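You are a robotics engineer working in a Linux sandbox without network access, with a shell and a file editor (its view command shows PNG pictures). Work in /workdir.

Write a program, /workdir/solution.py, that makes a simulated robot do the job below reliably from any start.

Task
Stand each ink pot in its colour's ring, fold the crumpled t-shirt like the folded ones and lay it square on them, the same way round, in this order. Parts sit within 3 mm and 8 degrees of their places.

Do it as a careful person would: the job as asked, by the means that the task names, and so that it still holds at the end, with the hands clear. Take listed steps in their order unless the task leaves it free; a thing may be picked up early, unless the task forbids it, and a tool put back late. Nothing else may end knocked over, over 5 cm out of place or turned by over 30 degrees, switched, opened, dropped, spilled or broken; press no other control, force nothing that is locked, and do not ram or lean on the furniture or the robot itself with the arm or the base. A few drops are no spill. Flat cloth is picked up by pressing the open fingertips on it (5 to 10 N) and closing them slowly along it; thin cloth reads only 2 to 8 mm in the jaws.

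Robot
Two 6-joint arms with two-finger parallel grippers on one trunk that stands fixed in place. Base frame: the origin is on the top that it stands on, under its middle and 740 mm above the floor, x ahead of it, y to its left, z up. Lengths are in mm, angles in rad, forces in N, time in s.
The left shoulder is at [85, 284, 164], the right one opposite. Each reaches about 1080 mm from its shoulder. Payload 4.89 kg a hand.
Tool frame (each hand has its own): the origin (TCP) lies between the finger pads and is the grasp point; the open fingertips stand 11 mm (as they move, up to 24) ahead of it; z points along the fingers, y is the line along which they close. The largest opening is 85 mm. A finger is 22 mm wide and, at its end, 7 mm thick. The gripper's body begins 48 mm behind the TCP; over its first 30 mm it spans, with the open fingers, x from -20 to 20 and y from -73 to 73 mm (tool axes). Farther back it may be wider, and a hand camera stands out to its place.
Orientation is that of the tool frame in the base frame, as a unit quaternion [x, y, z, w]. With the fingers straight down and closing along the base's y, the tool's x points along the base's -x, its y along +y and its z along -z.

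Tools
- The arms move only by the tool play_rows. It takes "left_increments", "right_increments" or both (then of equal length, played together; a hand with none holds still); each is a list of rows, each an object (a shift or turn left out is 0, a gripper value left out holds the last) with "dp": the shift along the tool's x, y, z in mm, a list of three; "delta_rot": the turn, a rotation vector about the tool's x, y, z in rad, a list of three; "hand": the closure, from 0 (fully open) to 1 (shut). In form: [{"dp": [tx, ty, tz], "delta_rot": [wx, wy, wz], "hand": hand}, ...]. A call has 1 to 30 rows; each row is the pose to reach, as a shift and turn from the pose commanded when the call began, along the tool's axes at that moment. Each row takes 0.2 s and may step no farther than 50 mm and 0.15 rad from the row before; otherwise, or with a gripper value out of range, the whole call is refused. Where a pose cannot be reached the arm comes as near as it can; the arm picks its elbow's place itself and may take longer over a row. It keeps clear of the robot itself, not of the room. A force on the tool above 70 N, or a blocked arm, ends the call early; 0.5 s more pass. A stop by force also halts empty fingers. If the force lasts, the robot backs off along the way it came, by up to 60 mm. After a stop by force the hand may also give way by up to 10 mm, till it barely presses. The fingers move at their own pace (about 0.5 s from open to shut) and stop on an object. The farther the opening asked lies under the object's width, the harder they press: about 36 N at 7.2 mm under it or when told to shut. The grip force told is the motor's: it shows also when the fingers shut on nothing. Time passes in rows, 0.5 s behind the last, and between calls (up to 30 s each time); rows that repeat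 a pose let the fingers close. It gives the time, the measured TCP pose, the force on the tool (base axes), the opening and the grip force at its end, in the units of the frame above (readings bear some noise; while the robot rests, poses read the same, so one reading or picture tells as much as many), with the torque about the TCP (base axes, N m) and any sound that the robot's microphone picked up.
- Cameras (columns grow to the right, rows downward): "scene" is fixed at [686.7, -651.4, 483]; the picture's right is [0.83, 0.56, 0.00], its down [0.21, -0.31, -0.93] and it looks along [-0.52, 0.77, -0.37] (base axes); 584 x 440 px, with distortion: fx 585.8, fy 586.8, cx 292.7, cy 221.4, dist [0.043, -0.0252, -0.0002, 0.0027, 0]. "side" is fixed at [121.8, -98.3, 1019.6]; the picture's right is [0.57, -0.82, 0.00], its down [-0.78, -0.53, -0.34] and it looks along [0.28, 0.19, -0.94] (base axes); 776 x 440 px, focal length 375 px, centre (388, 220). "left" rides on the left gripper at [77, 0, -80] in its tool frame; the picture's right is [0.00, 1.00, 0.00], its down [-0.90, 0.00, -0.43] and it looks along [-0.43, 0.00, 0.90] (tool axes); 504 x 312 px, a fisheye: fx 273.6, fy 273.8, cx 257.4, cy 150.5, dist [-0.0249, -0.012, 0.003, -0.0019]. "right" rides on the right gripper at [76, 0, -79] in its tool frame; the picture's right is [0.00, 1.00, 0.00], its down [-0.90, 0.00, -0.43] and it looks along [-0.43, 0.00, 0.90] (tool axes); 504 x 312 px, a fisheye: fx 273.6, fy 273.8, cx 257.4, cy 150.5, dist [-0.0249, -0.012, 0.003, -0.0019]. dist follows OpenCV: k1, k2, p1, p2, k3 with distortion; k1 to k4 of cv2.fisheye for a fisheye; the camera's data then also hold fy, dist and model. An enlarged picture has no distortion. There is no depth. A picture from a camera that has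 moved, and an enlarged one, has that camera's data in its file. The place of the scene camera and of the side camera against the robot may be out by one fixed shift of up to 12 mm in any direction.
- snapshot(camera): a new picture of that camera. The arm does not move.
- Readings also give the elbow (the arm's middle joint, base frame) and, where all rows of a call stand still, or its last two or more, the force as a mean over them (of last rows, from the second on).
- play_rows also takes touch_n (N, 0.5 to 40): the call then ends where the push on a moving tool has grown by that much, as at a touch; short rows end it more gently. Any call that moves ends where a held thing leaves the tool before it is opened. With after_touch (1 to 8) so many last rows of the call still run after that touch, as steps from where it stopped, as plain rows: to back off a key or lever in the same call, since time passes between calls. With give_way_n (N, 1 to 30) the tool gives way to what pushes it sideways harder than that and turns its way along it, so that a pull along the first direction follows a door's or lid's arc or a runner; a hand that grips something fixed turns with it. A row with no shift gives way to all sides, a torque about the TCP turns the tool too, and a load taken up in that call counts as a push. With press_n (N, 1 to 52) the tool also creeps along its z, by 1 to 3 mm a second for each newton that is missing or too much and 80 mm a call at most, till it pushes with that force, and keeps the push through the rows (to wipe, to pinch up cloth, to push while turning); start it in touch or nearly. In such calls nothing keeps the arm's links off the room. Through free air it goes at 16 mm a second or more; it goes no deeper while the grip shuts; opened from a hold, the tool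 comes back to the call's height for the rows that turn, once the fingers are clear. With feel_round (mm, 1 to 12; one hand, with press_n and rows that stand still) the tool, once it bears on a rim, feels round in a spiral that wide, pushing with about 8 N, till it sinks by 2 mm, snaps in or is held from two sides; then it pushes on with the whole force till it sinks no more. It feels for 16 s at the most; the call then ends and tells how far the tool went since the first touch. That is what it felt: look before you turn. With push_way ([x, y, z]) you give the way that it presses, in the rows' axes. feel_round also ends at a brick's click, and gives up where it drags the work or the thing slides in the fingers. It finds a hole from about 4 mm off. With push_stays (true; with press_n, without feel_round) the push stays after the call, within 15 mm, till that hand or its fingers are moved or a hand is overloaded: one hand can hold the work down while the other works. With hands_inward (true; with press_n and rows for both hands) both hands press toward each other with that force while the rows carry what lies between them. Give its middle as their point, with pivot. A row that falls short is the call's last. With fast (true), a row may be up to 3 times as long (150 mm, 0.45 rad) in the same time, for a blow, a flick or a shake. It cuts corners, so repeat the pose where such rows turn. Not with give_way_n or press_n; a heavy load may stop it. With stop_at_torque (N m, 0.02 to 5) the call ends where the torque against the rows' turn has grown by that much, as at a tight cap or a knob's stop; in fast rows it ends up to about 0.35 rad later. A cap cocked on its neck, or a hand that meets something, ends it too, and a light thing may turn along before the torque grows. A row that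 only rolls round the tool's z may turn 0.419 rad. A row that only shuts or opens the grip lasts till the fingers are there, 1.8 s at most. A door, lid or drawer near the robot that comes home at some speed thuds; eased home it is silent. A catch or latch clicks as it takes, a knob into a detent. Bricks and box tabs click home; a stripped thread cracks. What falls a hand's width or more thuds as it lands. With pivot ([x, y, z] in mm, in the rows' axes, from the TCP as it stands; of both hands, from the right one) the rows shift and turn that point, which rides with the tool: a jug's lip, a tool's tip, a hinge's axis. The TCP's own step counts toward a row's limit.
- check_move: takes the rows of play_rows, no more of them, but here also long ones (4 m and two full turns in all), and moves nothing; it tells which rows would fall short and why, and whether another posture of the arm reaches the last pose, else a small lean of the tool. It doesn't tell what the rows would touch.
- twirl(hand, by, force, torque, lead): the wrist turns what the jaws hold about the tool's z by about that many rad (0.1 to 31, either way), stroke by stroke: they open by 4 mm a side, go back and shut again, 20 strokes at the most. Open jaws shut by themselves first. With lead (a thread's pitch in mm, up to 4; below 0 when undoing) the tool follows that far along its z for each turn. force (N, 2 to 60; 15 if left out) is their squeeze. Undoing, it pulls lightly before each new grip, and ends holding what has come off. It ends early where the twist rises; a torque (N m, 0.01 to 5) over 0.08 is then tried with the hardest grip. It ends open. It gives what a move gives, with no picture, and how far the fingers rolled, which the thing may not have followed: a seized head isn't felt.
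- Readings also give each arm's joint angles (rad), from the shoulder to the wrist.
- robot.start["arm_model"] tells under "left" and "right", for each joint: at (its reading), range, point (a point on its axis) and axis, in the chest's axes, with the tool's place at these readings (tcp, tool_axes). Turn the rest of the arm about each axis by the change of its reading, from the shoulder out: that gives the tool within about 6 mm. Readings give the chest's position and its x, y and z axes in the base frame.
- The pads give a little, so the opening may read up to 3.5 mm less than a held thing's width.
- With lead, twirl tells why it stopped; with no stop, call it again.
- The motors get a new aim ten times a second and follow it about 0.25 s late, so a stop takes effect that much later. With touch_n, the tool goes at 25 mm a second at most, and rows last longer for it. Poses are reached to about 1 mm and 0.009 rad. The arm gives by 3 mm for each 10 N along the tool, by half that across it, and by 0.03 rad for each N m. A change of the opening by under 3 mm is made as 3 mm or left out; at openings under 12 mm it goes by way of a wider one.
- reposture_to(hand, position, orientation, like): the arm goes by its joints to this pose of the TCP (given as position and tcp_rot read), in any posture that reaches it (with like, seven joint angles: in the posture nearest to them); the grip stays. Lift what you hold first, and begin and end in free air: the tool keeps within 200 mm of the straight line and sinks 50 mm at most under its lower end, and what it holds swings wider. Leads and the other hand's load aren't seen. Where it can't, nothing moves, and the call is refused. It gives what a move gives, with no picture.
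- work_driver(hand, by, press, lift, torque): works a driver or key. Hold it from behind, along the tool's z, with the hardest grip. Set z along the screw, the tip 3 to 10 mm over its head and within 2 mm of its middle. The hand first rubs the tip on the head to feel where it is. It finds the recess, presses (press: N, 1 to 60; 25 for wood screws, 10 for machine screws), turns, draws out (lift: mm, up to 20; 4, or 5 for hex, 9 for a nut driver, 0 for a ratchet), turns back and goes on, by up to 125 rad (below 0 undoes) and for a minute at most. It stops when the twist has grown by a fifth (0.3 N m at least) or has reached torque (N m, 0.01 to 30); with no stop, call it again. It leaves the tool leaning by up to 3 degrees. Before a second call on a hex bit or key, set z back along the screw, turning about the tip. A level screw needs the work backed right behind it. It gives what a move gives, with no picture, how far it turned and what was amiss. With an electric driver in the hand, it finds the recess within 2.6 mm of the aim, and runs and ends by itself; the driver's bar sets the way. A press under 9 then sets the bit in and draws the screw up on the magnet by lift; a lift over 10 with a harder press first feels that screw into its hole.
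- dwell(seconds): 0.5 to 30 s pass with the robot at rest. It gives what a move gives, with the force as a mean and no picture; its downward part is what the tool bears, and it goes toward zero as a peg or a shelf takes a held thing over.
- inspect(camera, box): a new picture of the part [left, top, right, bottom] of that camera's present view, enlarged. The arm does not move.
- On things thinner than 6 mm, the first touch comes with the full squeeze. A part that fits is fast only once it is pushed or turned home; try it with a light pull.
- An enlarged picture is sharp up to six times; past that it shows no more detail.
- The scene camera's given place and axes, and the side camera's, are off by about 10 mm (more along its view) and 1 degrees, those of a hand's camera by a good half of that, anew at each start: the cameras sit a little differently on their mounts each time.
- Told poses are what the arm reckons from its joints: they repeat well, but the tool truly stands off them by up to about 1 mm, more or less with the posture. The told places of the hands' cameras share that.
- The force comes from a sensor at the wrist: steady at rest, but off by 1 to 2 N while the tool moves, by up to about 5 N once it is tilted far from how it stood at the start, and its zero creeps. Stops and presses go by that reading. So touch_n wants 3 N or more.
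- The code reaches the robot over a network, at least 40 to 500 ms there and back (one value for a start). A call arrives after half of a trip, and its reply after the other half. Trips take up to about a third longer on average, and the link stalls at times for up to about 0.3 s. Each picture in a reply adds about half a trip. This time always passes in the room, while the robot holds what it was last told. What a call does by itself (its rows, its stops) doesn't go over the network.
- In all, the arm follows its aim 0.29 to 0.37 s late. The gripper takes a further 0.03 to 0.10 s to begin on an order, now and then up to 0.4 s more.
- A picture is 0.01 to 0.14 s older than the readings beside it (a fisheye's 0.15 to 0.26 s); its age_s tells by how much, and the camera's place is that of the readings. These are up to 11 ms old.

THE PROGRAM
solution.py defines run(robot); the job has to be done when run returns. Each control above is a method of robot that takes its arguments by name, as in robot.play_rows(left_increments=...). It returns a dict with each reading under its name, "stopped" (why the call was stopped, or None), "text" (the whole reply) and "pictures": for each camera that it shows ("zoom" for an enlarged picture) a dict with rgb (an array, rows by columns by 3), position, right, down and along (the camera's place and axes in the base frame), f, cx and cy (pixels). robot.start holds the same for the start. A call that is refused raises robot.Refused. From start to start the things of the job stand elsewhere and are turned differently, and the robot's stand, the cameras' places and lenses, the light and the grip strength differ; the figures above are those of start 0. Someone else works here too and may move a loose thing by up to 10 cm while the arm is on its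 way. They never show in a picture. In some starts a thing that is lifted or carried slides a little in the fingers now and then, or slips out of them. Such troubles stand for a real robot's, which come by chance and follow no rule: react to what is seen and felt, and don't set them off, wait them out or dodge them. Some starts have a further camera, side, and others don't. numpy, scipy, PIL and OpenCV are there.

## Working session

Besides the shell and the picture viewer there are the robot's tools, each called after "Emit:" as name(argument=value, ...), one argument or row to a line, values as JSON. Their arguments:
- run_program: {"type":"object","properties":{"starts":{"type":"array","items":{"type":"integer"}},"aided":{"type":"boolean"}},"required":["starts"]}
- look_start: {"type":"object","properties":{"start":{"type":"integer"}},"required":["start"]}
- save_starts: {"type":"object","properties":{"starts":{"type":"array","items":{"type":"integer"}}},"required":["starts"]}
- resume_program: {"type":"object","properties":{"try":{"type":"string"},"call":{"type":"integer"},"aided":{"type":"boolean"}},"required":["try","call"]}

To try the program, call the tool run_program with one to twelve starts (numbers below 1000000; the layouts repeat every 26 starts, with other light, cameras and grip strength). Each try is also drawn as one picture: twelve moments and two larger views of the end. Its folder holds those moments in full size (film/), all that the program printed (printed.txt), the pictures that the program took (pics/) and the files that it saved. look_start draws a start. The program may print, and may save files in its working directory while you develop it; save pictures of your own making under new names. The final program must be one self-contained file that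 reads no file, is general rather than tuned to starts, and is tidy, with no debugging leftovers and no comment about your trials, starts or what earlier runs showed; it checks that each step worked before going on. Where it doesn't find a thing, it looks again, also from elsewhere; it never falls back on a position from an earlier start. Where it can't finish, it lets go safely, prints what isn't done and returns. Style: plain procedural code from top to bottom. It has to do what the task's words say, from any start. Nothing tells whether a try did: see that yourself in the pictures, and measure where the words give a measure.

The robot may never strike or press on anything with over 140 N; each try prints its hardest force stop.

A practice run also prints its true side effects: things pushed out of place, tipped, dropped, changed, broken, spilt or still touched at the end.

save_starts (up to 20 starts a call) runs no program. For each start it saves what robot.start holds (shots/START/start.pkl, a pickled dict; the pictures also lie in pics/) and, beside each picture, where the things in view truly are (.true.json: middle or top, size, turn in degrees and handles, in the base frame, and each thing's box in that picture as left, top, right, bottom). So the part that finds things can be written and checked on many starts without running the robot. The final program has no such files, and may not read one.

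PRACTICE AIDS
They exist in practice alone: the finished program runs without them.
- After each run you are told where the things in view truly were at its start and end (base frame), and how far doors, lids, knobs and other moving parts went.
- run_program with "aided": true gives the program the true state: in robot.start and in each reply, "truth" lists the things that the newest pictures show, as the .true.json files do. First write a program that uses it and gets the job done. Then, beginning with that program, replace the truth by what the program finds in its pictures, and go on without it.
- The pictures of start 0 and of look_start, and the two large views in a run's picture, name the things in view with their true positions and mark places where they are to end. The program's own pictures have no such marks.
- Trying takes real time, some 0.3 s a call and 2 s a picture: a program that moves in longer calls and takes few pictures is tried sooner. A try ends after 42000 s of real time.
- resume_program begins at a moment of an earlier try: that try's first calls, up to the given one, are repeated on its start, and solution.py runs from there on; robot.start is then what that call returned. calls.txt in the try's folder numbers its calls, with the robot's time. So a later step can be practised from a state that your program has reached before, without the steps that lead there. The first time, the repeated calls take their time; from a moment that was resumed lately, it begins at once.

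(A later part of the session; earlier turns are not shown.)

```bash
cd /workdir; ls; wc -l src/*.py; cat dev/release.sh dev/build.sh
```

```text
__pycache__
dev
pics
queue
runs
shots
solution.py
src
src_bak_0140
src_bak_0250
src_bak_0800
src_bak_1724
src_bak_2115
src_bak_2250
src_old
start0
view
    5 src/00_head.py
  135 src/10_motion.py
   91 src/20_arm.py
  233 src/25_plan.py
  206 src/30_see.py
  114 src/40_room.py
  492 src/50_pots.py
  183 src/60_cloth.py
  165 src/70_tracks.py
  209 src/80_shirt.py
   31 src/90_run.py
 1864 total
#!/bin/bash
# the clean, self-contained program
cd /workdir; cat src/[0-9]*.py | grep -v '# DEV$' > solution.py; python3 -m py_compile solution.py && python3 -m pyflakes solution.py 2>/dev/null; grep -nE '\b(log|tag|dev_[a-z]+|true_[a-z]+|why_room|note_[a-z]+)\(' solution.py | grep -v 'np\.log('; wc -l solution.py; date
#!/bin/bash
# build.sh extra files...
cd /workdir; cat src/[0-9]*.py dev/devlib.py "$@" > solution.py; python3 -m py_compile solution.py && echo built; date
```

```bash
cd /workdir; cat src/00_head.py src/10_motion.py src/20_arm.py
```

```text
import cv2
import numpy as np
from scipy import ndimage, optimize, spatial
from scipy.spatial.transform import Rotation


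# ---------------------------------------------------------------- poses and motion

HANDS = ('left', 'right')
UP = np.array([0., 0., 1.])
OPENING = 85.                        # mm between the pads when fully open
TIP = 24.                            # shut fingertips stand this far ahead of the TCP
STATE = {}                           # the robot, its last readings, and what has been found out about the room


class GiveUp(Exception):
    """The job cannot go on."""


def unit(v):
    v = np.asarray(v, float)
    return v / max(np.linalg.norm(v), 1e-9)


def distance(a, b):
    """Distance as seen from above."""
    return float(np.hypot(a[0] - b[0], a[1] - b[1]))


def heading(v):
    return np.degrees(np.arctan2(v[1], v[0]))


def direction(degrees):
    return np.stack([np.cos(np.radians(degrees)), np.sin(np.radians(degrees))], -1)


def wrap(degrees):
    return (degrees + 180) % 360 - 180


def at(xy, z):
    return np.array([xy[0], xy[1], z], float)


def frame(origin, angle):
    """A flat frame: u runs along the heading `angle`, v to its left."""
    return np.r_[np.asarray(origin, float)[:2], angle]


def place(F, u, v, z=0.):
    u, v, z = np.broadcast_arrays(u, v, z)
    c, s = direction(F[2])
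    return np.stack([F[0] + c * u - s * v, F[1] + s * u + c * v, z], -1).astype(float)


def local(F, points):
    c, s = direction(F[2])
    return (np.asarray(points, float)[..., :2] - F[:2]) @ np.array([[c, -s], [s, c]])


def spin(axis, degrees):
    return Rotation.from_rotvec(np.radians(degrees) * unit(axis)).as_matrix()


def down(yaw, pitch=0., roll=0.):
    """Fingers down, the camera on the side opposite to `yaw`; pitch swings the fingers toward `yaw`, roll to its left."""
    return spin(UP, yaw) @ spin([0, 1, 0], -pitch) @ spin([1, 0, 0], roll) @ np.diag([-1., 1., -1.])


def angle_between(R1, R2):
    return float(np.arccos(np.clip((np.trace(R1.T @ R2) - 1) / 2, -1, 1)))


def between(a, b, t):
    turn = Rotation.from_matrix(a[1].T @ b[1]).as_rotvec()
    return a[0] + t * (b[0] - a[0]), a[1] @ Rotation.from_rotvec(t * turn).as_matrix()


def raised(pose_, height):
    return pose_[0] + height * UP, pose_[1]


def pose(hand):
    reading = STATE['reading']
    return np.array(reading[hand + '_position'], float), Rotation.from_quat(reading[hand + '_tcp_rot']).as_matrix()


def width(hand):
    return STATE['reading'][hand + '_width']


def play(paths, openings=None, **options):
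    """Play rows (hand -> poses), with the jaws going to `openings` (hand -> mm, or a list with one entry a row).
    Returns why the hands did not get to the last row, or None."""
    count, scale = len(next(iter(paths.values()))), 3 if options.get('fast') else 1
    for first in range(0, count, 29):
        parts = {hand: path[first:first + 29] for hand, path in paths.items()}
        # An arm that lags may have farther to go to the first row than a row allows.
        lags = any(np.linalg.norm(part[0][0] - pose(hand)[0]) > 49.5 * scale or angle_between(part[0][1], pose(hand)[1]) > 0.149 * scale
                   for hand, part in parts.items())
        arguments = {}
        for hand, part in parts.items():
            p0, R0 = pose(hand)
            gaps = (openings or {}).get(hand)
            rows = []
            for (p, R), gap in [(between((p0, R0), part[0], 0.5), None)] * lags + list(zip(part, gaps[first:] if isinstance(gaps, list) else [gaps] * count)):
                rows.append({'dp': (R0.T @ (p - p0)).tolist(), 'delta_rot': Rotation.from_matrix(R0.T @ R).as_rotvec().tolist()})
                if gap is not None:
                    rows[-1]['hand'] = float(np.clip(1 - gap / OPENING, 0, 1))
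            arguments[hand + '_increments'] = rows
        STATE['reading'] = STATE['robot'].play_rows(**arguments, **options)
        log_call(parts, 0, options)  # DEV
        if STATE['reading']['stopped']:
            return STATE['reading']['stopped']
        ends = [(pose(hand), part[-1]) for hand, part in parts.items()]
        if any(np.linalg.norm(a[0] - b[0]) > 10 or angle_between(a[1], b[1]) > 0.08 for a, b in ends):
            return 'the arm fell short'
    return None


def rows_through(routes, starts, step=48., turn=0.145):
    """Rows through waypoints (hand -> equally many poses), the hands in time with each other. step: mm a row, or one value a waypoint."""
    paths, now = {hand: [] for hand in routes}, dict(starts)
    for k, length in enumerate(np.broadcast_to(step, len(next(iter(routes.values()))))):
        count = int(np.ceil(max(max(np.linalg.norm(route[k][0] - now[hand][0]) / length, angle_between(now[hand][1], route[k][1]) / turn, 1)
                                for hand, route in routes.items())))
        for hand, route in routes.items():
            paths[hand] += [between(now[hand], route[k], (i + 1) / count) for i in range(count)]
            now[hand] = route[k]
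    return paths


def move(routes, step=48., openings=None, **options):
    starts = {hand: pose(hand) for hand in routes}
    return play(rows_through(routes, starts, step, 0.43 if options.get('fast') else 0.145), openings, **options)


def jaws(hands, opening):
    return move({hand: [pose(hand)] for hand in hands}, openings={hand: opening for hand in hands})


# ---------------------------------------------------------------- the arms' shape, and room for it

FOOT = {'left': np.array([60., 420., 164.]), 'right': np.array([60., -420., 164.])}     # where an arm's first two axes meet
UPPER_ARM, FOREARM, WRIST_SIDE, WRIST, TOOL = 425., 392., 133.5, 100., 242.
# Balls (x, y, z, radius) that cover each link in its own axes, with the margin that the robot keeps from itself.
LINKS = [np.array(balls, float) for balls in (
    [(0, 0, -105, 82), (0, 0, 5, 77)],
    [(80, 0, 0, 75), (143, 0, 0, 84), *[(138, y, 0, 56) for y in range(95, 356, 65)], (166, 425, 0, 75), (70, 425, 0, 66)],
    [*[(7, y, 0, 52) for y in range(10, 336, 65)], (2, 392, 0, 60), (64, 392, 0, 42), (126, 392, 0, 52)],
    [(-48, 0, 0, 44), (0, -28, 0, 50), (0, 34, 0, 47)],
    [(0, 0, -160, 42), (0, 0, -110, 34), (0, 48, -59, 24), (0, -48, -59, 24), (83, 0, -102, 23), (-50, 0, -94, 28), (0, 0, -8, 30), (0, 0, 11, 26)])]
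SHOULDER_BALLS, WRIST_BALLS, FINGER_BALLS = 2, 20, 29                                   # where these begin among an arm's balls
TRUNK_BALLS = np.array([(6, 0, 25, 52), (-5, 0, 75, 38), (10, 0, 118, 24), (-70, 0, 118, 32),
                        *[(24 - 0.215 * z, 0, z, 19) for z in range(150, 900, 40)]], float)
SILL_DEPTH, SILL_HEIGHT = 72., 222.  # the window sill that sticks out of the wall behind the arms


def arm_balls(hand, p, R):
    """Balls (x, y, z, radius) that cover the arm with its tool at each of these poses, and the room left in its joints (mm)."""
    p, R = np.reshape(p, (-1, 3)), np.reshape(R, (-1, 3, 3))
    base = FOOT[hand] + 0 * p
    side = -1. if hand == 'left' else 1.
    wrist = p - TOOL * R[:, :, 2]
    x, y, _ = (wrist - base).T
    radius = np.hypot(x, y)
    swing = np.arctan2(y, x) - side * np.arcsin(WRIST_SIDE / np.maximum(radius, WRIST_SIDE + 1))
    out = np.c_[np.cos(swing), np.sin(swing), 0 * swing]
    across = side * np.cross(UP, out)
    link = side * np.cross(R[:, :, 2], across)
    bend = np.linalg.norm(link, axis=1)
    link /= np.maximum(bend, 1e-6)[:, None]
    forearm_end = wrist - WRIST_SIDE * across - WRIST * link
    h, v = ((forearm_end - base) * out).sum(1), (forearm_end - base)[:, 2]
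    span = np.hypot(h, v)
    lift = np.arctan2(v, h) + np.arccos(np.clip((UPPER_ARM ** 2 + span ** 2 - FOREARM ** 2) / (2 * UPPER_ARM * span), -1, 1))
    upper = UPPER_ARM * (np.cos(lift)[:, None] * out + np.sin(lift)[:, None] * UP)
    roll = np.arctan2((R[:, :, 1] * link).sum(1), -(R[:, :, 0] * link).sum(1))
    room = np.min([3 * (UPPER_ARM + FOREARM - 2 - span), span - 150, radius - WRIST_SIDE - 40,
                   300 * (2.95 - abs(roll)), 300 * (bend - 0.3)], axis=0)
    elbow = base + upper
    frames = [(base, np.eye(3)), (base, np.dstack([across, upper / UPPER_ARM])), (elbow, np.dstack([across, (forearm_end - elbow) / FOREARM])),
              (wrist, np.dstack([link, R[:, :, 2]])), (p, R)]
    centres = [origin[:, None] + balls[:, :axes.shape[-1]] @ np.swapaxes(axes, -1, -2) for (origin, axes), balls in zip(frames, LINKS)]
    return np.dstack([np.hstack(centres), np.tile(np.vstack(LINKS)[:, 3], (len(p), 1))]), room


def gap_between(a, b):
    """Least gap between two sets of balls, over any leading axes."""
    a, b = a.astype(np.float32), b.astype(np.float32)
    square = (a[..., :3] ** 2).sum(-1)[..., :, None] + (b[..., :3] ** 2).sum(-1)[..., None, :] - 2 * a[..., :3] @ np.swapaxes(b[..., :3], -1, -2)
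    return (np.sqrt(np.maximum(square, 0)) - a[..., :, None, 3] - b[..., None, :, 3]).min((-1, -2))


def outside(points, F, half):
    """How far points lie outside the rectangle with these half sides, as seen from above."""
    return np.linalg.norm(np.maximum(abs(local(F, points)) - half, 0), axis=-1)


def arm_room(hand, p, R):
    """The arm's balls at each pose, and its least room there: in its joints, to the table, walls, trunk, itself and what stands about."""
    balls, room = arm_balls(hand, p, R)
    moving, links = balls[:, SHOULDER_BALLS:], balls[:, SHOULDER_BALLS:FINGER_BALLS]
    rooms = [room, (links[..., 2] - links[..., 3]).min(1) + 12, gap_between(balls[:, WRIST_BALLS:], balls[:, :9]), gap_between(moving, TRUNK_BALLS)]
    for normal, limit in STATE['walls']:
        gap = limit - moving[..., :2] @ normal
        if normal[0] < -0.3:
            gap = np.minimum(gap - 25, np.hypot(np.maximum(gap - SILL_DEPTH, 0), np.maximum(abs(moving[..., 2] - SILL_HEIGHT) - 25, 0)))
        rooms.append((gap - moving[..., 3]).min(1) + 6)
    rooms += [(np.hypot(outside(links, F, half), np.maximum(links[..., 2] - top, 0)) - links[..., 3]).min(1) + 12 for F, half, top in STATE['blocks']]
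    return balls, np.min(rooms, axis=0)


def clearance(hand, *poses):
    return float(arm_room(hand, [p for p, _ in poses], [R for _, R in poses])[1].min())


def room_along(paths):
    """Least room while the hands play these rows together; a hand without rows stands still."""
    arms = {hand: arm_room(hand, *zip(*paths.get(hand, [pose(hand)]))) for hand in HANDS}
    return float(min(gap_between(arms['left'][0], arms['right'][0]).min(), *(arms[hand][1].min() for hand in paths)))


def other_hand(hand):
    return 'right' if hand == 'left' else 'left'


def outward(hand, p):
    """Heading from the arm's foot to p."""
    return heading(np.asarray(p)[:2] - FOOT[hand][:2])
```

```bash
cd /workdir; cat src/25_plan.py src/30_see.py
```

```text
# ---------------------------------------------------------------- paths that leave room

ROOM = 32.                           # mm of clearance that counts as ample
TIGHT = 2.                           # and the least that will do


def tilt_to(z):
    """The shortest turn from fingers-down to fingers along z."""
    return spin(np.cross(-UP, z), np.degrees(np.arccos(np.clip(-z[2], -1, 1))))


def swing_of(hand, wrist):
    """Heading of the arm's plane, and the wrist's bearing and distance from the arm's foot."""
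    bearing, radius = outward(hand, wrist), max(distance(wrist, FOOT[hand]), WRIST_SIDE + 1)
    return bearing + (1 if hand == 'left' else -1) * np.degrees(np.arcsin(WRIST_SIDE / radius)), bearing, radius


def arc(hand, a, b, bulge):
    """Closely spaced poses from a to b that go round the arm's foot, `bulge` mm wider halfway, and never wind the wrist through its stop."""
    ends = []
    for p, R in (a, b):
        swing, bearing, radius = swing_of(hand, p - TOOL * R[:, 2])
        ends.append(np.r_[bearing, radius, p[2], wrap(heading(-(tilt_to(R[:, 2]).T @ R)[:, 0]) - swing), R[:, 2]])
    poses = []
    for t in np.linspace(0, 1, 17)[1:-1]:
        bearing, radius, z, twist, *along = ends[0] + t * (ends[1] - ends[0])
        wrist, along = at(FOOT[hand][:2] + (radius + bulge * np.sin(np.pi * t)) * direction(bearing), 0), unit(along)
        poses.append((at(wrist + TOOL * along, z), tilt_to(along) @ down(swing_of(hand, wrist)[0] + twist)))
    return poses + [b]


def spaced(poses, count=None):
    """Rows along a chain of poses, as few as the row limits allow or `count` of them."""
    cost = [max(np.linalg.norm(b[0] - a[0]) / 47, angle_between(a[1], b[1]) / 0.14, 1e-6) for a, b in zip(poses, poses[1:])]
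    marks = np.r_[0, np.cumsum(cost)]
    rows = []
    for mark in np.linspace(0, marks[-1], (count or int(np.ceil(marks[-1]))) + 1)[1:]:
        k = min(np.searchsorted(marks, mark, 'right'), len(cost)) - 1
        rows.append(between(poses[k], poses[k + 1], (mark - marks[k]) / cost[k]))
    return rows


def chain_to(hand, start, goal, floor, bulge):
    """Poses from start to goal: straight up to `floor`, across, and straight down."""
    up, over = [(at(p, max(p[2], floor)), R) for p, R in (start, goal)]
    return [start, up] + arc(hand, up, over, bulge) + [goal]


def rest_pose(hand):
    """Out of the way, on the arm's own side."""
    rests = [(at(FOOT[hand][:2] + 480 * direction(bearing), 260), down(bearing)) for bearing in np.arange(40, -40, -10) * (1 if hand == 'left' else -1)]
    return rests[np.argmax(np.minimum(arm_room(hand, *zip(*rests))[1], 2 * ROOM))]


def room_alone(hand, p, R):
    """The arm's least room at each pose while the other arm rests."""
    balls, room = arm_room(hand, p, R)
    return np.minimum(room, gap_between(balls, arm_balls(other_hand(hand), *rest_pose(other_hand(hand)))[0]))


def orders_of_travel(goals, floor):
    """Ways to reach the goals, the plainest first. Each is a list of stages: the goals of that stage, and the height to keep."""
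    for height in (floor, floor + 120):
        yield [(goals, height)]
        for first in HANDS if len(goals) == 2 else ():
            yield [({hand: goals[hand]}, height) for hand in (first, other_hand(first))]
    for height in (floor, floor + 150):
        for first in HANDS:
            second = other_hand(first)
            yield [({hand: goal}, height) for hand, goal in ((first, rest_pose(first)), (second, goals.get(second)), (first, goals.get(first))) if goal]
        yield [({hand: rest_pose(hand) for hand in HANDS}, height), (goals, height)]


def parted(poses, gap):
    """Poses of both hands, each moved by `gap` away from the other."""
    away = at(unit(unit((poses['left'][0] - poses['right'][0])[:2]) + [0, 1]), 0)
    return {hand: (poses[hand][0] + side * gap * away, poses[hand][1]) for hand, side in zip(HANDS, (1, -1))}


def ways_of_travel(goals, floor):
    """The orders of travel, then the same with wider arcs, and with the hands parting first or closing in at last."""
    for bulge in (0, 80, -60):
        yield from ((bulge, stages) for stages in orders_of_travel(goals, floor))
    for before, after in ((0, 60), (60, 0), (60, 60), (0, 120), (120, 0)) if len(goals) == 2 else ():
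        first = [(parted({hand: pose(hand) for hand in HANDS}, before), floor)] * bool(before)
        yield from ((0, first + stages + [(goals, 0)] * bool(after)) for stages in orders_of_travel(parted(goals, after), floor))


def plan_travel(goals, floor, wanted, slowness=1):
    best = -1e9, None
    for bulge, stages in ways_of_travel(goals, floor):
        where, paths = {hand: pose(hand) for hand in HANDS}, {hand: [] for hand in HANDS}
        for targets, height in stages:
            chains = {hand: chain_to(hand, where[hand], goal, height, bulge) for hand, goal in targets.items()}
            count = slowness * max(len(spaced(chain)) for chain in chains.values())
            for hand in HANDS:
                paths[hand] += spaced(chains[hand], count) if hand in chains else [where[hand]] * count
            where.update(targets)
        paths = {hand: paths[hand] for hand in HANDS if any(hand in targets for targets, _ in stages)}
        room = room_along(paths)
        if room > best[0] + 3:
            best = room, paths
        if room >= min(wanted, room_along({hand: path[:1] + path[-1:] for hand, path in paths.items()}) - 3):
            break
    log('   travel room', best[0]); best[0] < 5 and why_room(best[1])  # DEV
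    if best[0] < min(TIGHT, room_along({hand: [pose(hand)] for hand in goals})) - 5:
        raise GiveUp('the arms have no room to get where they have to')
    return best[1]


def travel(goals, floor=120., openings=None, slowness=1):
    """Bring the hands to their goals (hand -> pose) through free air. Returns None, or why the call was stopped."""
    for attempt in range(3):
        paths = plan_travel(goals, floor + 40 * attempt, ROOM * (1 + attempt), slowness)
        count = len(next(iter(paths.values())))
        late = {hand: [None] * min(2, count - 1) + [gap] * count for hand, gap in (openings or {}).items()}
        why = play(paths, late)
        if why is None or STATE['reading']['stopped']:
            return why
        if attempt == 1:
            play(plan_travel({hand: rest_pose(hand) for hand in HANDS}, floor, ROOM))
    raise GiveUp('the arms cannot get where they have to')


def travel_alone(hand, goal, floor=120., opening=None):
    """One hand goes to its goal while the other makes way."""
    return travel({hand: goal, other_hand(hand): rest_pose(other_hand(hand))}, floor, None if opening is None else {hand: opening})


def tip_pose(tip, R):
    """The pose at which the lowest edge of the shut fingertips is as high as `tip`, and their middle is over it."""
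    return np.asarray(tip, float) - TIP * R[..., 2] + UP * 11 * abs(R[..., 2, :1]), R


TILTS = np.array([(pitch, roll) for roll in (0, 15, -15, 30, -30, 45, -45) for pitch in (0, 10, -10, 20, -20, 32, -32, 45, -45, 58, -58)])
TILTED = np.array([down(0, *tilt) for tilt in TILTS])


def crowding(room):
    return np.maximum(ROOM - room, 0) ** 2 / 4


def curtains(tracks):
    """For each pair of waypoints, points (as balls) of the cloth that hangs between them."""
    tops = np.linspace(*np.array(tracks)[..., :3], 5, axis=1)
    return np.hstack([np.dstack([tops * [1, 1, share], 0 * tops[..., 0]]) for share in (1, 0.8, 0.6, 0.4)])


def leanings(hand, track, cloth, turn, keep):
    """For each waypoint the likeliest tilts of this hand: their costs, numbers, positions, rotations and arm balls."""
    frames = []
    for n, (x, y, z, closing) in enumerate(track):
        # On the table both fingertips must touch, and near it an opening finger must not dig in.
        count = 9 if n == 0 else 55 if n == len(track) - 1 or z < 20 else len(TILTS)
        p, R = tip_pose([x, y, z], spin(UP, closing + turn) @ TILTED[:count])
        balls, room = arm_room(hand, p, R)
        if n in (0, len(track) - 1):
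            room = np.minimum(room, arm_room(hand, p + 80 * UP, R)[1] + 10)       # the hand comes and goes from above
        cost = np.hypot(*TILTS[:count].T) ** 2 / (50 if n == 0 else 150 if n == len(track) - 1 else 600) + crowding(room)
        cost += 2 * abs(abs(turn) - 90) * (n == 0)
        if z > 150:
            cost += crowding(gap_between(balls[:, :6], cloth[n]) - 10) / 2            # the cloth must not brush the shoulder
        best = np.argsort(cost)[:keep]
        if room.max() < TIGHT - 5:
            return None
        frames.append((cost[best], best, p[best], R[best], balls[best, SHOULDER_BALLS:]))
    return frames


def least_cost(frames):
    return sum(frame_[0][0] for frame_ in frames)


def ways_to_follow(hand, track, cloth, keep):
    """The leanings for either way round of the hand; where both are cramped, also for pinches that are a little askew."""
    ways = []
    for turns in ((90, -90), (70, 110, -70, -110)):
        if min(map(least_cost, ways), default=1e9) > 70:
            ways += filter(None, (leanings(hand, track, cloth, turn, keep) for turn in turns))
    return sorted(ways, key=least_cost)[:3]


def lean_together(first, second):
    """The smoothest run of tilts for both hands that keeps the arms apart: its cost, and each hand's poses."""
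    totals = []
    for n, (a, b) in enumerate(zip(first, second)):
        total = a[0][:, None] + b[0][None] + crowding(gap_between(a[4][:, None], b[4][None]))
        if n:
            total = total + ((totals[-1][:, None] + change(first, n)[:, :, None]).min(0)[:, :, None] + change(second, n)).min(1)
        totals.append(total)
    picks = [np.unravel_index(totals[-1].argmin(), totals[-1].shape)]
    for n in range(len(totals) - 1, 0, -1):
        before = totals[n - 1] + change(first, n)[:, picks[0][0], None] + change(second, n)[None, :, picks[0][1]]
        picks.insert(0, np.unravel_index(before.argmin(), before.shape))
    return totals[-1].min(), [[(f[2][pick[k]], f[3][pick[k]]) for f, pick in zip(frames, picks)] for k, frames in enumerate((first, second))]


def change(frames, n):
    """Cost of going from each tilt at the waypoint before n to each tilt at n."""
    length = np.linalg.norm(frames[n][2].mean(0) - frames[n - 1][2].mean(0))
    return ((TILTS[frames[n - 1][1]][:, None] - TILTS[frames[n][1]][None]) ** 2).sum(2) / (30 + length)


def crossed(spots):
    """Whether the arms would have to reach across each other, which they cannot do from apart."""
    return all(side * wrap(outward(hand, spots[hand]) - outward(hand, spots[other_hand(hand)])) < 0 for hand, side in zip(HANDS, (1, -1)))


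def room_of(plan):
    return room_along(rows_through(plan, {hand: poses[0] for hand, poses in plan.items()}, 30))


def plan_grips(tracks, keep=24, limit=1e9):
    """Which hand follows which of two tracks, and how it leans on the way. A track's waypoints are x, y, z of the fingertips and the
    heading along which the fingers close; the first is where they pinch. Returns a cost and hand -> poses, or None."""
    best = limit, None
    for hands in (HANDS, HANDS[::-1]):
        if any(crossed({hand: track[n] for hand, track in zip(hands, tracks)}) for n in (0, -1)):
            continue
        options = []
        for hand, track in zip(hands, tracks):
            options.append(ways_to_follow(hand, track, curtains(tracks), keep) if all(options) else [])
        for first in options[0]:
            for second in options[1]:
                if least_cost(first + second) < best[0]:
                    cost, poses = lean_together(first, second)
                    plan = dict(zip(hands, poses))
                    cost += 2 * crowding(room_of(plan)) if cost < best[0] else 0
                    if cost < best[0]:
                        best = cost, plan
    return best


# ---------------------------------------------------------------- pictures

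MOUNT_PLAY = np.array([5, 5, 5, 0.6, 0.6, 0.6])       # how far a hand's camera may sit off its told place (mm) and axes (degrees)
TOP_TINT = np.array([-0.19, -0.11])                   # the table's green under white light, see tints()


def project(picture, points):
    """Pixels (column, row) at which these points show."""
    d = np.asarray(points, float) - picture['position']
    x, y, z = d @ picture['right'], d @ picture['down'], d @ picture['along']
    if picture.get('model') == 'fisheye':
        k, r = picture['dist'], np.hypot(x, y) + 1e-9
        t = np.minimum(np.arctan2(r, z), 1.35)
        scale = t * (1 + k[0] * t ** 2 + k[1] * t ** 4 + k[2] * t ** 6 + k[3] * t ** 8) / r
    else:
        scale = 1 / np.maximum(z, 1.)
    return np.stack([picture['cx'] + picture['f'] * x * scale, picture['cy'] + picture.get('fy', picture['f']) * y * scale], -1)


def rays(picture, pixels):
    pixels = np.asarray(pixels, float)
    x = (pixels[..., 0] - picture['cx']) / picture['f']
    y = (pixels[..., 1] - picture['cy']) / picture.get('fy', picture['f'])
    z = np.ones_like(x)
    if picture.get('model') == 'fisheye':
        k, r = picture['dist'], np.hypot(x, y) + 1e-9
        t = r
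        for _ in range(8):
            t = r / (1 + k[0] * t ** 2 + k[1] * t ** 4 + k[2] * t ** 6 + k[3] * t ** 8)
        x, y, z = x * np.sin(t) / r, y * np.sin(t) / r, np.cos(t)
    d = x[..., None] * picture['right'] + y[..., None] * picture['down'] + z[..., None] * picture['along']
    return d / np.linalg.norm(d, axis=-1, keepdims=True)


def on_plane(picture, pixels, z):
    d = rays(picture, pixels)
    return picture['position'] + d * (z - picture['position'][2]) / np.minimum(d[..., 2:], -1e-3)


def mounted(picture, mount):
    """The picture with its camera where it truly sits: `mount` is its shift (mm) and turn (degrees) in the tool's axes."""
    R, told = picture['tool'][1], picture['told']
    turn = R @ Rotation.from_rotvec(np.radians(mount[3:])).as_matrix() @ R.T
    return dict(picture, position=told[0] + R @ mount[:3], right=turn @ told[1], down=turn @ told[2], along=turn @ told[3])


def take(hand, box=None):
    """A picture of that hand's camera (enlarged, with a box), with a mask of what the robot leaves clear in it."""
    robot = STATE['robot']
    reply = robot.snapshot(camera=hand) if box is None else robot.inspect(camera=hand, box=box)
    STATE['reading'] = {**STATE['reading'], **reply}
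    picture = reply['pictures'][hand if box is None else 'zoom']
    told = [np.array(picture[key], float) for key in ('position', 'right', 'down', 'along')]
    picture = mounted(dict(picture, told=told, tool=pose(hand), hand=hand), STATE['mount'][hand])
    picture['clear'] = finger_mask(picture, width(hand)) & arm_mask(picture)
    note_picture(picture, reply)  # DEV
    return balanced(picture)


def balanced(picture):
    """The picture without its camera's colour cast, which is taken from the table in the camera's first picture. White stays white."""
    if picture['hand'] not in STATE['gains']:
        rgb, seen = plan_view(picture, frame((300, picture['position'][1]), 0), np.arange(-150., 150, 4), np.arange(-300., 300, 4), 0.)
        tint = tints(rgb, 1.5)[0][seen]
        red, blue = np.exp(TOP_TINT - np.median(tint[tint[:, 0] < np.percentile(tint[:, 0], 20) + 0.07], 0))
        STATE['gains'][picture['hand']] = np.array([red, 1, blue])
    rgb = picture['rgb']
    return dict(picture, rgb=np.where(rgb.min(2, keepdims=True) > 246, rgb, np.minimum(rgb * STATE['gains'][picture['hand']] + 0.5, 255)).astype(np.uint8))


def arm_mask(picture):
    height, breadth = picture['rgb'].shape[:2]
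    d = rays(picture, np.dstack(np.meshgrid(np.arange(1, breadth, 3), np.arange(1, height, 3))))
    balls = np.vstack([TRUNK_BALLS + [0, 0, 0, 15]] + [arm_balls(hand, *pose(hand))[0][0, :16 if hand == picture['hand'] else None] for hand in HANDS])
    toward = balls[:, :3] - picture['position']
    hidden = (d @ toward.T > np.sqrt(np.maximum((toward ** 2).sum(1) - (balls[:, 3] + 10) ** 2, 0))).any(2)
    return cv2.resize((~hidden).astype(np.uint8), (breadth, height), interpolation=cv2.INTER_NEAREST)


def finger_mask(picture, opening):
    p, R = picture['tool']
    half, tip = opening / 2, TIP - 13 * (opening / OPENING) ** 2
    clear = np.ones(picture['rgb'].shape[:2], np.uint8)
    for side in (1, -1):
        corners = [(x, side * y, z) for x in (-14, 14) for y, z in ((half - 3, tip + 3), (half + 13, tip + 3), (half + 26, -28), (half - 3, -28))]
        links = [(x, side * y, z) for x in (-22, 22) for y, z in ((half + 30, tip - 38), (half - 5, tip - 42), (0, -55), (0, -85), (80, -85))]
        for part in (corners, links):
            pixels = np.clip(project(picture, p + np.array(part) @ R.T), -5000, 5000)
            cv2.fillConvexPoly(clear, cv2.convexHull(pixels.astype(np.int32)), 0)
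    return clear


def viewpoint(hand, target, yaw, height, lead=0.):
    """A pose whose camera sees `target` from this far, from as straight above as the arm allows, and what it costs.
    The picture's lower edge is toward `yaw`; the target shows `lead` degrees above its middle."""
    slants = np.array([0, 10, -10, 20, -20, 30, 40, 50, 60])
    sights = np.array([at(np.sin(slant) * direction(outward(hand, target)), -np.cos(slant)) for slant in np.radians(slants)])
    R = np.array([tilt_to(sight) for sight in sights]) @ down(yaw, lead - 25.5)
    p = at(target, 0) - height * sights - R @ [77., 0., -80.]
    cost = abs(slants) + crowding(room_alone(hand, p, R) - 10)
    return cost.min(), (p[cost.argmin()], R[cost.argmin()])


def plan_view(picture, F, us, vs, z):
    """The picture laid onto the level z (rows along u, columns along v), and where it holds anything."""
    pixels = project(picture, place(F, us[:, None], vs[None], z)).astype(np.float32)
    rgb = cv2.remap(picture['rgb'], pixels[..., 0], pixels[..., 1], cv2.INTER_LINEAR).astype(np.float32)
    return rgb, cv2.remap(picture['clear'], pixels[..., 0], pixels[..., 1], cv2.INTER_NEAREST) > 0


def tints(rgb, blur=1.):
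    """Log ratios of red and of blue to green, and the log brightness."""
    logs = np.log(cv2.GaussianBlur(np.asarray(rgb, np.float32), (0, 0), blur) + 6)
    return np.dstack([logs[..., 0] - logs[..., 1], logs[..., 2] - logs[..., 1]]), logs.mean(2)


def commonest(tint):
    counts, a, b = np.histogram2d(tint[:, 0], tint[:, 1], 100, [[-1, 1], [-1, 1]])
    i, j = np.unravel_index(ndimage.gaussian_filter(counts, 1.5).argmax(), counts.shape)
    return np.array([a[i], b[j]]) + 0.01


def disc(radius):
    return cv2.getStructuringElement(cv2.MORPH_ELLIPSE, (2 * int(radius) + 1,) * 2)


def opened(mask, radius):
    return cv2.morphologyEx(mask.astype(np.uint8), cv2.MORPH_OPEN, disc(radius)) > 0


def closed(mask, radius):
    return cv2.morphologyEx(mask.astype(np.uint8), cv2.MORPH_CLOSE, disc(radius)) > 0


def bare_mask(tint, seen):
    """Where the green top shows."""
    green = -tint.mean(2)
    likely = seen & (tint[..., 0] < 0.05) & (green > 0.06)
    usual = np.median(green[likely]) if likely.any() else 1.
    return seen & (tint[..., 0] < 0.08) & (green > usual / 2) & (green < usual + 0.16)


def cloth_mask(rgb, seen, step):
    """Pale cloth on the green top; doubtful pixels go to the side that no sharp edge parts them from. step: mm a pixel."""
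    tint, light = tints(rgb, max(1.5 / step, 0.6))
    green = seen & (tint[..., 0] < -0.12) & (light > 3)
    if not green.any():
        return green
    table, floor = commonest(tint[green]), np.median(light[green])
    pale = seen & (np.linalg.norm(tint - table, axis=2) > 0.14) & (np.abs(tint - [0.04, -0.07]).max(2) < 0.16) & (light > floor - 0.1)
    if not pale.any():
        return pale
    cloth = np.median(tint[pale], 0)
    along = (tint - table) @ (cloth - table) / np.sum((cloth - table) ** 2)
    apart = np.linalg.norm(tint - cloth, axis=2)
    marks = np.zeros(seen.shape, np.int32)
    marks[opened((along < 0.4) & (np.linalg.norm(tint - table, axis=2) < apart), 4 / step) | opened(apart > 0.25, 11 / step)
          | opened(light < floor - 0.7, 5 / step) | ~seen] = 1
    marks[opened(seen & ((along > 0.85) & (apart < 0.12) & (light > floor - 0.25) | (rgb.min(2) > 246)), 4 / step)] = 2     # sun turns it white
    flooded = cv2.watershed((255 * np.sqrt(cv2.GaussianBlur(rgb, (0, 0), max(1 / step, 0.5)) / 255)).astype(np.uint8), marks)
    mask = (flooded == 2) | ((flooded < 0) & (along > 0.6) & seen)
    return opened(ndimage.binary_fill_holes(closed(mask, 3 / step)), 4 / step)


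def colour_steps(picture, middle, z, reach):
    """A function that tells how much the colour changes across points of the level z, from `apart` before them to as far behind."""
    offsets = np.arange(-reach, reach, 0.5)
    rgb, seen = plan_view(picture, frame(middle, 0), offsets, offsets, z)
    image = np.sqrt(cv2.GaussianBlur(rgb, (0, 0), 1.2))

    def steps(points, normals, apart):
        cells = [(2 * (points + side * apart * normals - middle[:2] + reach)).astype(np.float32) for side in (1, -1)]
        a, b = [cv2.remap(image, c[..., 1], c[..., 0], cv2.INTER_LINEAR) for c in cells]
        return np.linalg.norm(a - b, axis=-1) * np.minimum(*[cv2.remap(seen.astype(np.uint8), c[..., 1], c[..., 0], cv2.INTER_NEAREST) for c in cells])

    return steps


def nearest_edges(steps, points, normals):
    """How far along its normal the edge near each point lies, and how clear it is (0 to 1)."""
    out = np.arange(-3, 3.01, 0.25)
    profile = steps(points + out[:, None, None] * normals, normals, 1.)
    peak = np.maximum(profile - 0.7 * profile.max(0), 0) + 1e-9
    return out @ peak / peak.sum(0), np.clip(profile.max(0) - 0.4, 0, 1)


def fit_round(picture, guess, circles, reach):
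    """Where an upright round thing stands, from the colour steps along its outline. circles: (radius, z) of its top rim and,
    for a cylinder, of its foot. Looks within `reach` of the guess. Returns the place and the share of the outline that agrees."""
    top, eye = circles[0][1], picture['position']
    steps, normals = colour_steps(picture, guess, top, 60. + reach), direction(np.arange(0, 360, 6))

    def outline(middle):
        rims = np.array([eye[:2] + (middle + radius * normals - eye[:2]) * (eye[2] - top) / (eye[2] - z) for radius, z in circles])
        return rims[(rims * normals).sum(2).argmax(0), np.arange(len(normals))]

    shifts = place(BASE, *np.meshgrid(*[np.arange(-reach, reach + 0.1, 1.)] * 2))[..., :2].reshape(-1, 2)
    middle = guess[:2] + shifts[np.minimum(steps(outline(guess[:2]) + shifts[:, None], normals, 2.3), 4.).mean(1).argmax()]
    for _ in range(3):
        edge, weight = nearest_edges(steps, outline(middle), normals)
        fit = optimize.least_squares(lambda q: np.r_[weight * (normals @ q[:2] + q[2] - edge), 0.3 * q], np.zeros(3), loss='cauchy', f_scale=0.4).x
        middle = middle + fit[:2]
    log('   round', middle, 'grow', fit[2] * 10, 'share', 100 * np.mean((abs(edge - fit[2]) < 1) & (weight > 0.3)))  # DEV
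    return middle, np.mean((abs(edge - fit[2]) < 1) & (weight > 0.3)) * (1 - max(abs(fit[2]) - 1.5, 0) / 4)
```

```bash
cd /workdir; cat src/40_room.py src/90_run.py
```

```text
# ---------------------------------------------------------------- the table and what is on it

BASE = frame((0, 0), 0)
CELL = 4.
MAP_X, MAP_Y = np.arange(-400, 1400, CELL), np.arange(-1000, 1200, CELL)
MAP = place(BASE, MAP_X[:, None], MAP_Y[None])[..., :2]
RACK_HALF = np.array([140., 32.])


def overview(pictures):
    """A map from several pictures: where the bare top shows, what was seen at all, and how much redder than blue it is."""
    bare, warmth, nearest = np.zeros(MAP.shape[:2], bool), np.zeros(MAP.shape[:2]), np.full(MAP.shape[:2], 1000.)
    for picture in pictures:
        rgb, seen = plan_view(picture, BASE, MAP_X, MAP_Y, 5.)
        tint, _ = tints(rgb, 0.8)
        away = np.linalg.norm(MAP - picture['position'][:2], axis=2)
        better = ndimage.binary_erosion(seen, iterations=3) & (away < nearest)
        bare[better], warmth[better], nearest[better] = bare_mask(tint, seen)[better], (tint[..., 0] - tint[..., 1])[better], away[better]
    return bare, nearest < 1000, warmth


def find_edges(bare, seen, warmth):
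    """The top's straight edges as (outward normal, distance from the origin), and those of them at which a wall rises."""
    labels, count = ndimage.label(opened(bare, 3))
    top = np.isin(labels, 1 + np.nonzero(np.bincount(labels.ravel())[1:] * CELL ** 2 > 250 ** 2)[0])
    if not top.any():
        return [], []
    outer = MAP[top & ~ndimage.binary_erosion(top)]
    rim = MAP[top & ndimage.binary_dilation(seen & ~top) & ndimage.binary_erosion(seen, iterations=5)]
    normals = direction(np.arange(0, 360, 0.5))
    limits = np.percentile(outer @ normals.T, 99, axis=0) - [[0], [12], [24], [36]]      # parts seen from afar may spill over an edge
    support = np.array([(abs(rim @ normals.T - limit) < 10).sum(0) for limit in limits])
    limits, support = limits[support.argmax(0), np.arange(len(normals))], support.max(0).reshape(4, -1)
    best = support.sum(0).argmax()
    edges, walls = [], []
    for k in np.nonzero(support[:, best] * CELL > 200)[0] * support.shape[1] + best:
        along = rim @ normals[k]
        edges.append((normals[k], np.median(along[abs(along - limits[k]) < 14])))
        beyond = seen & (abs(MAP @ normals[k] - edges[-1][1] - 90) < 60)
        if not beyond.any() or np.median(warmth[beyond]) < np.median(warmth[top]) + 0.28:        # the floor is wood, the walls are grey
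            walls.append(edges[-1])
    return edges, walls


def on_table(points):
    """How far these points are inside the top's edges."""
    points = np.asarray(points)[..., :2]
    return np.min([limit - points @ normal for normal, limit in STATE['edges']] + [np.full(points.shape[:-1], 1000.)], axis=0)


def find_rack(things, bare):
    """The frame of the long block that has bare top along both of its sides."""
    offsets = place(BASE, *np.meshgrid(*[np.arange(-44, 45) * CELL] * 2, indexing='ij'))
    best = 0.55, None
    for angle in range(0, 180, 4):
        q = local(frame((0, 0), angle), offsets)
        parts = [(things, (abs(q) < RACK_HALF - 6).all(2))] + [(bare, (abs(q - [0, side * 52]) < [RACK_HALF[0], 8]).all(2)) for side in (1, -1)]
        shares = np.array([cv2.filter2D(mask.astype(np.float32), -1, (part / part.sum()).astype(np.float32)) for mask, part in parts])
        score = shares[0] * np.minimum(shares[1:].min(0) + 0.2, 1)
        if score.max() > best[0]:
            best = score.max(), frame(MAP.reshape(-1, 2)[score.argmax()], angle)
    log('rack', best)  # DEV
    return best[1]


def find_garments(things, seen):
    """The large patches on the top, the squarest first: middle, and whether all of it was in view."""
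    labels, count = ndimage.label(opened(things, 6))
    patches = []
    for k in range(1, count + 1):
        points = MAP[labels == k]
        if len(points) * CELL ** 2 > 110 ** 2:
            border = ndimage.binary_dilation(labels == k, iterations=3) & (labels != k)
            fill = len(points) * CELL ** 2 / np.prod(np.add(cv2.minAreaRect(points.astype(np.float32))[1], CELL))
            patches.append((-fill, *points.mean(0), seen[border].mean() > 0.9, len(points) * CELL ** 2 / 100))
    log('patches', patches)  # DEV
    return [(np.array([x, y]), whole) for _, x, y, whole, _ in sorted(patches)]


def read_overview(pictures):
    """Note the edges and walls; returns the rack's frame and the garments."""
    bare, seen, warmth = overview(pictures)
    STATE['edges'], walls = find_edges(bare, seen, warmth)
    STATE['walls'] = STATE['walls'][:1] + walls
    things = seen & ~bare & (on_table(MAP) > 12)
    rack = find_rack(ndimage.binary_fill_holes(closed(things, 3)), bare)
    if rack is not None:
        things &= outside(MAP, rack, RACK_HALF) > 15
    return rack, find_garments(things, seen)


def survey():
    """Look the top over, from further places while something is missing. Returns the pictures, the rack, the heap and the pile."""
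    tag('survey')  # DEV
    views = {hand: viewpoint(hand, target, 0, 590)[1] for hand, target in (('left', (370, 400)), ('right', (340, -180)))}
    travel(views)
    pictures = [take(hand) for hand in HANDS]
    further = [(800, 550), (650, 50), (250, 650), (350, -550)]
    for attempt in range(7):
        rack, garments = read_overview(pictures)
        log('edges', [(heading(n), d) for n, d in STATE['edges']], 'walls', [(heading(n), d) for n, d in STATE['walls']])  # DEV
        cut = [middle for middle, whole in garments if not whole and attempt < 3]
        if rack is not None and len(garments) == 2 and not cut:
            return pictures, rack, garments[1][0], garments[0][0]
        if not cut and not further:
            break
        target = cut[attempt % len(cut)] if cut else further.pop(0)
        cost, view, hand = min(((*viewpoint(hand, target, outward(hand, target), 560, 8), hand) for hand in HANDS), key=lambda o: o[0])
        if cost < 100:
            travel_alone(hand, view)
            pictures.append(take(hand))
    raise GiveUp('the rack, the t-shirt or the pile was not found')


# ---------------------------------------------------------------- the job

def put_all_down():
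    """Lower whatever the hands still hold till it bears, let go of it, and lift them clear."""
    holding = [hand for hand in HANDS if holds_cloth(hand) and STATE['reading'][hand + '_finger_force'] > 5]
    for hand in holding:
        p, R = pose(hand)
        move({hand: [(at(p, min(p[2], 110)), R), (at(p, GRIP_HEIGHT - 6), R)]}, touch_n=5)
    jaws(HANDS, 60)
    move({hand: [(at(pose(hand)[0], max(pose(hand)[0][2], LOOK_HEIGHT)), pose(hand)[1])] for hand in HANDS})


def run(robot):
    STATE.update({'robot': robot, 'reading': robot.start, 'walls': [(np.array([-1., 0.]), 235.)], 'blocks': [], 'edges': [],
                  'mount': {hand: np.zeros(6) for hand in HANDS}, 'gains': {}, 'looked again': False})
    note_truth(robot.start)  # DEV
    left_to_do = ['stand the ink pots in their rings', 'fold the t-shirt and lay it on the pile']
    try:
        pictures, rack, heap, pile = survey()
        patch = cloth_patch(pictures, heap, 10.)
        stand_pots(pictures, rack, np.vstack([patch['outline'][::8], patch['points'][::150]]) if patch else np.zeros((0, 2)))
        left_to_do.pop(0)
        if dev_skip('shirt'): return  # DEV
        fold_shirt(heap, pile)
        print('Done: the ink pots stand in their rings, and the t-shirt lies folded on the pile.')
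    except (GiveUp, robot.Refused) as reason:
        log('GAVE UP', str(reason))  # DEV
        print(f'Stopped: {reason}. Not done: {"; ".join(left_to_do)}.')
        put_all_down()
```

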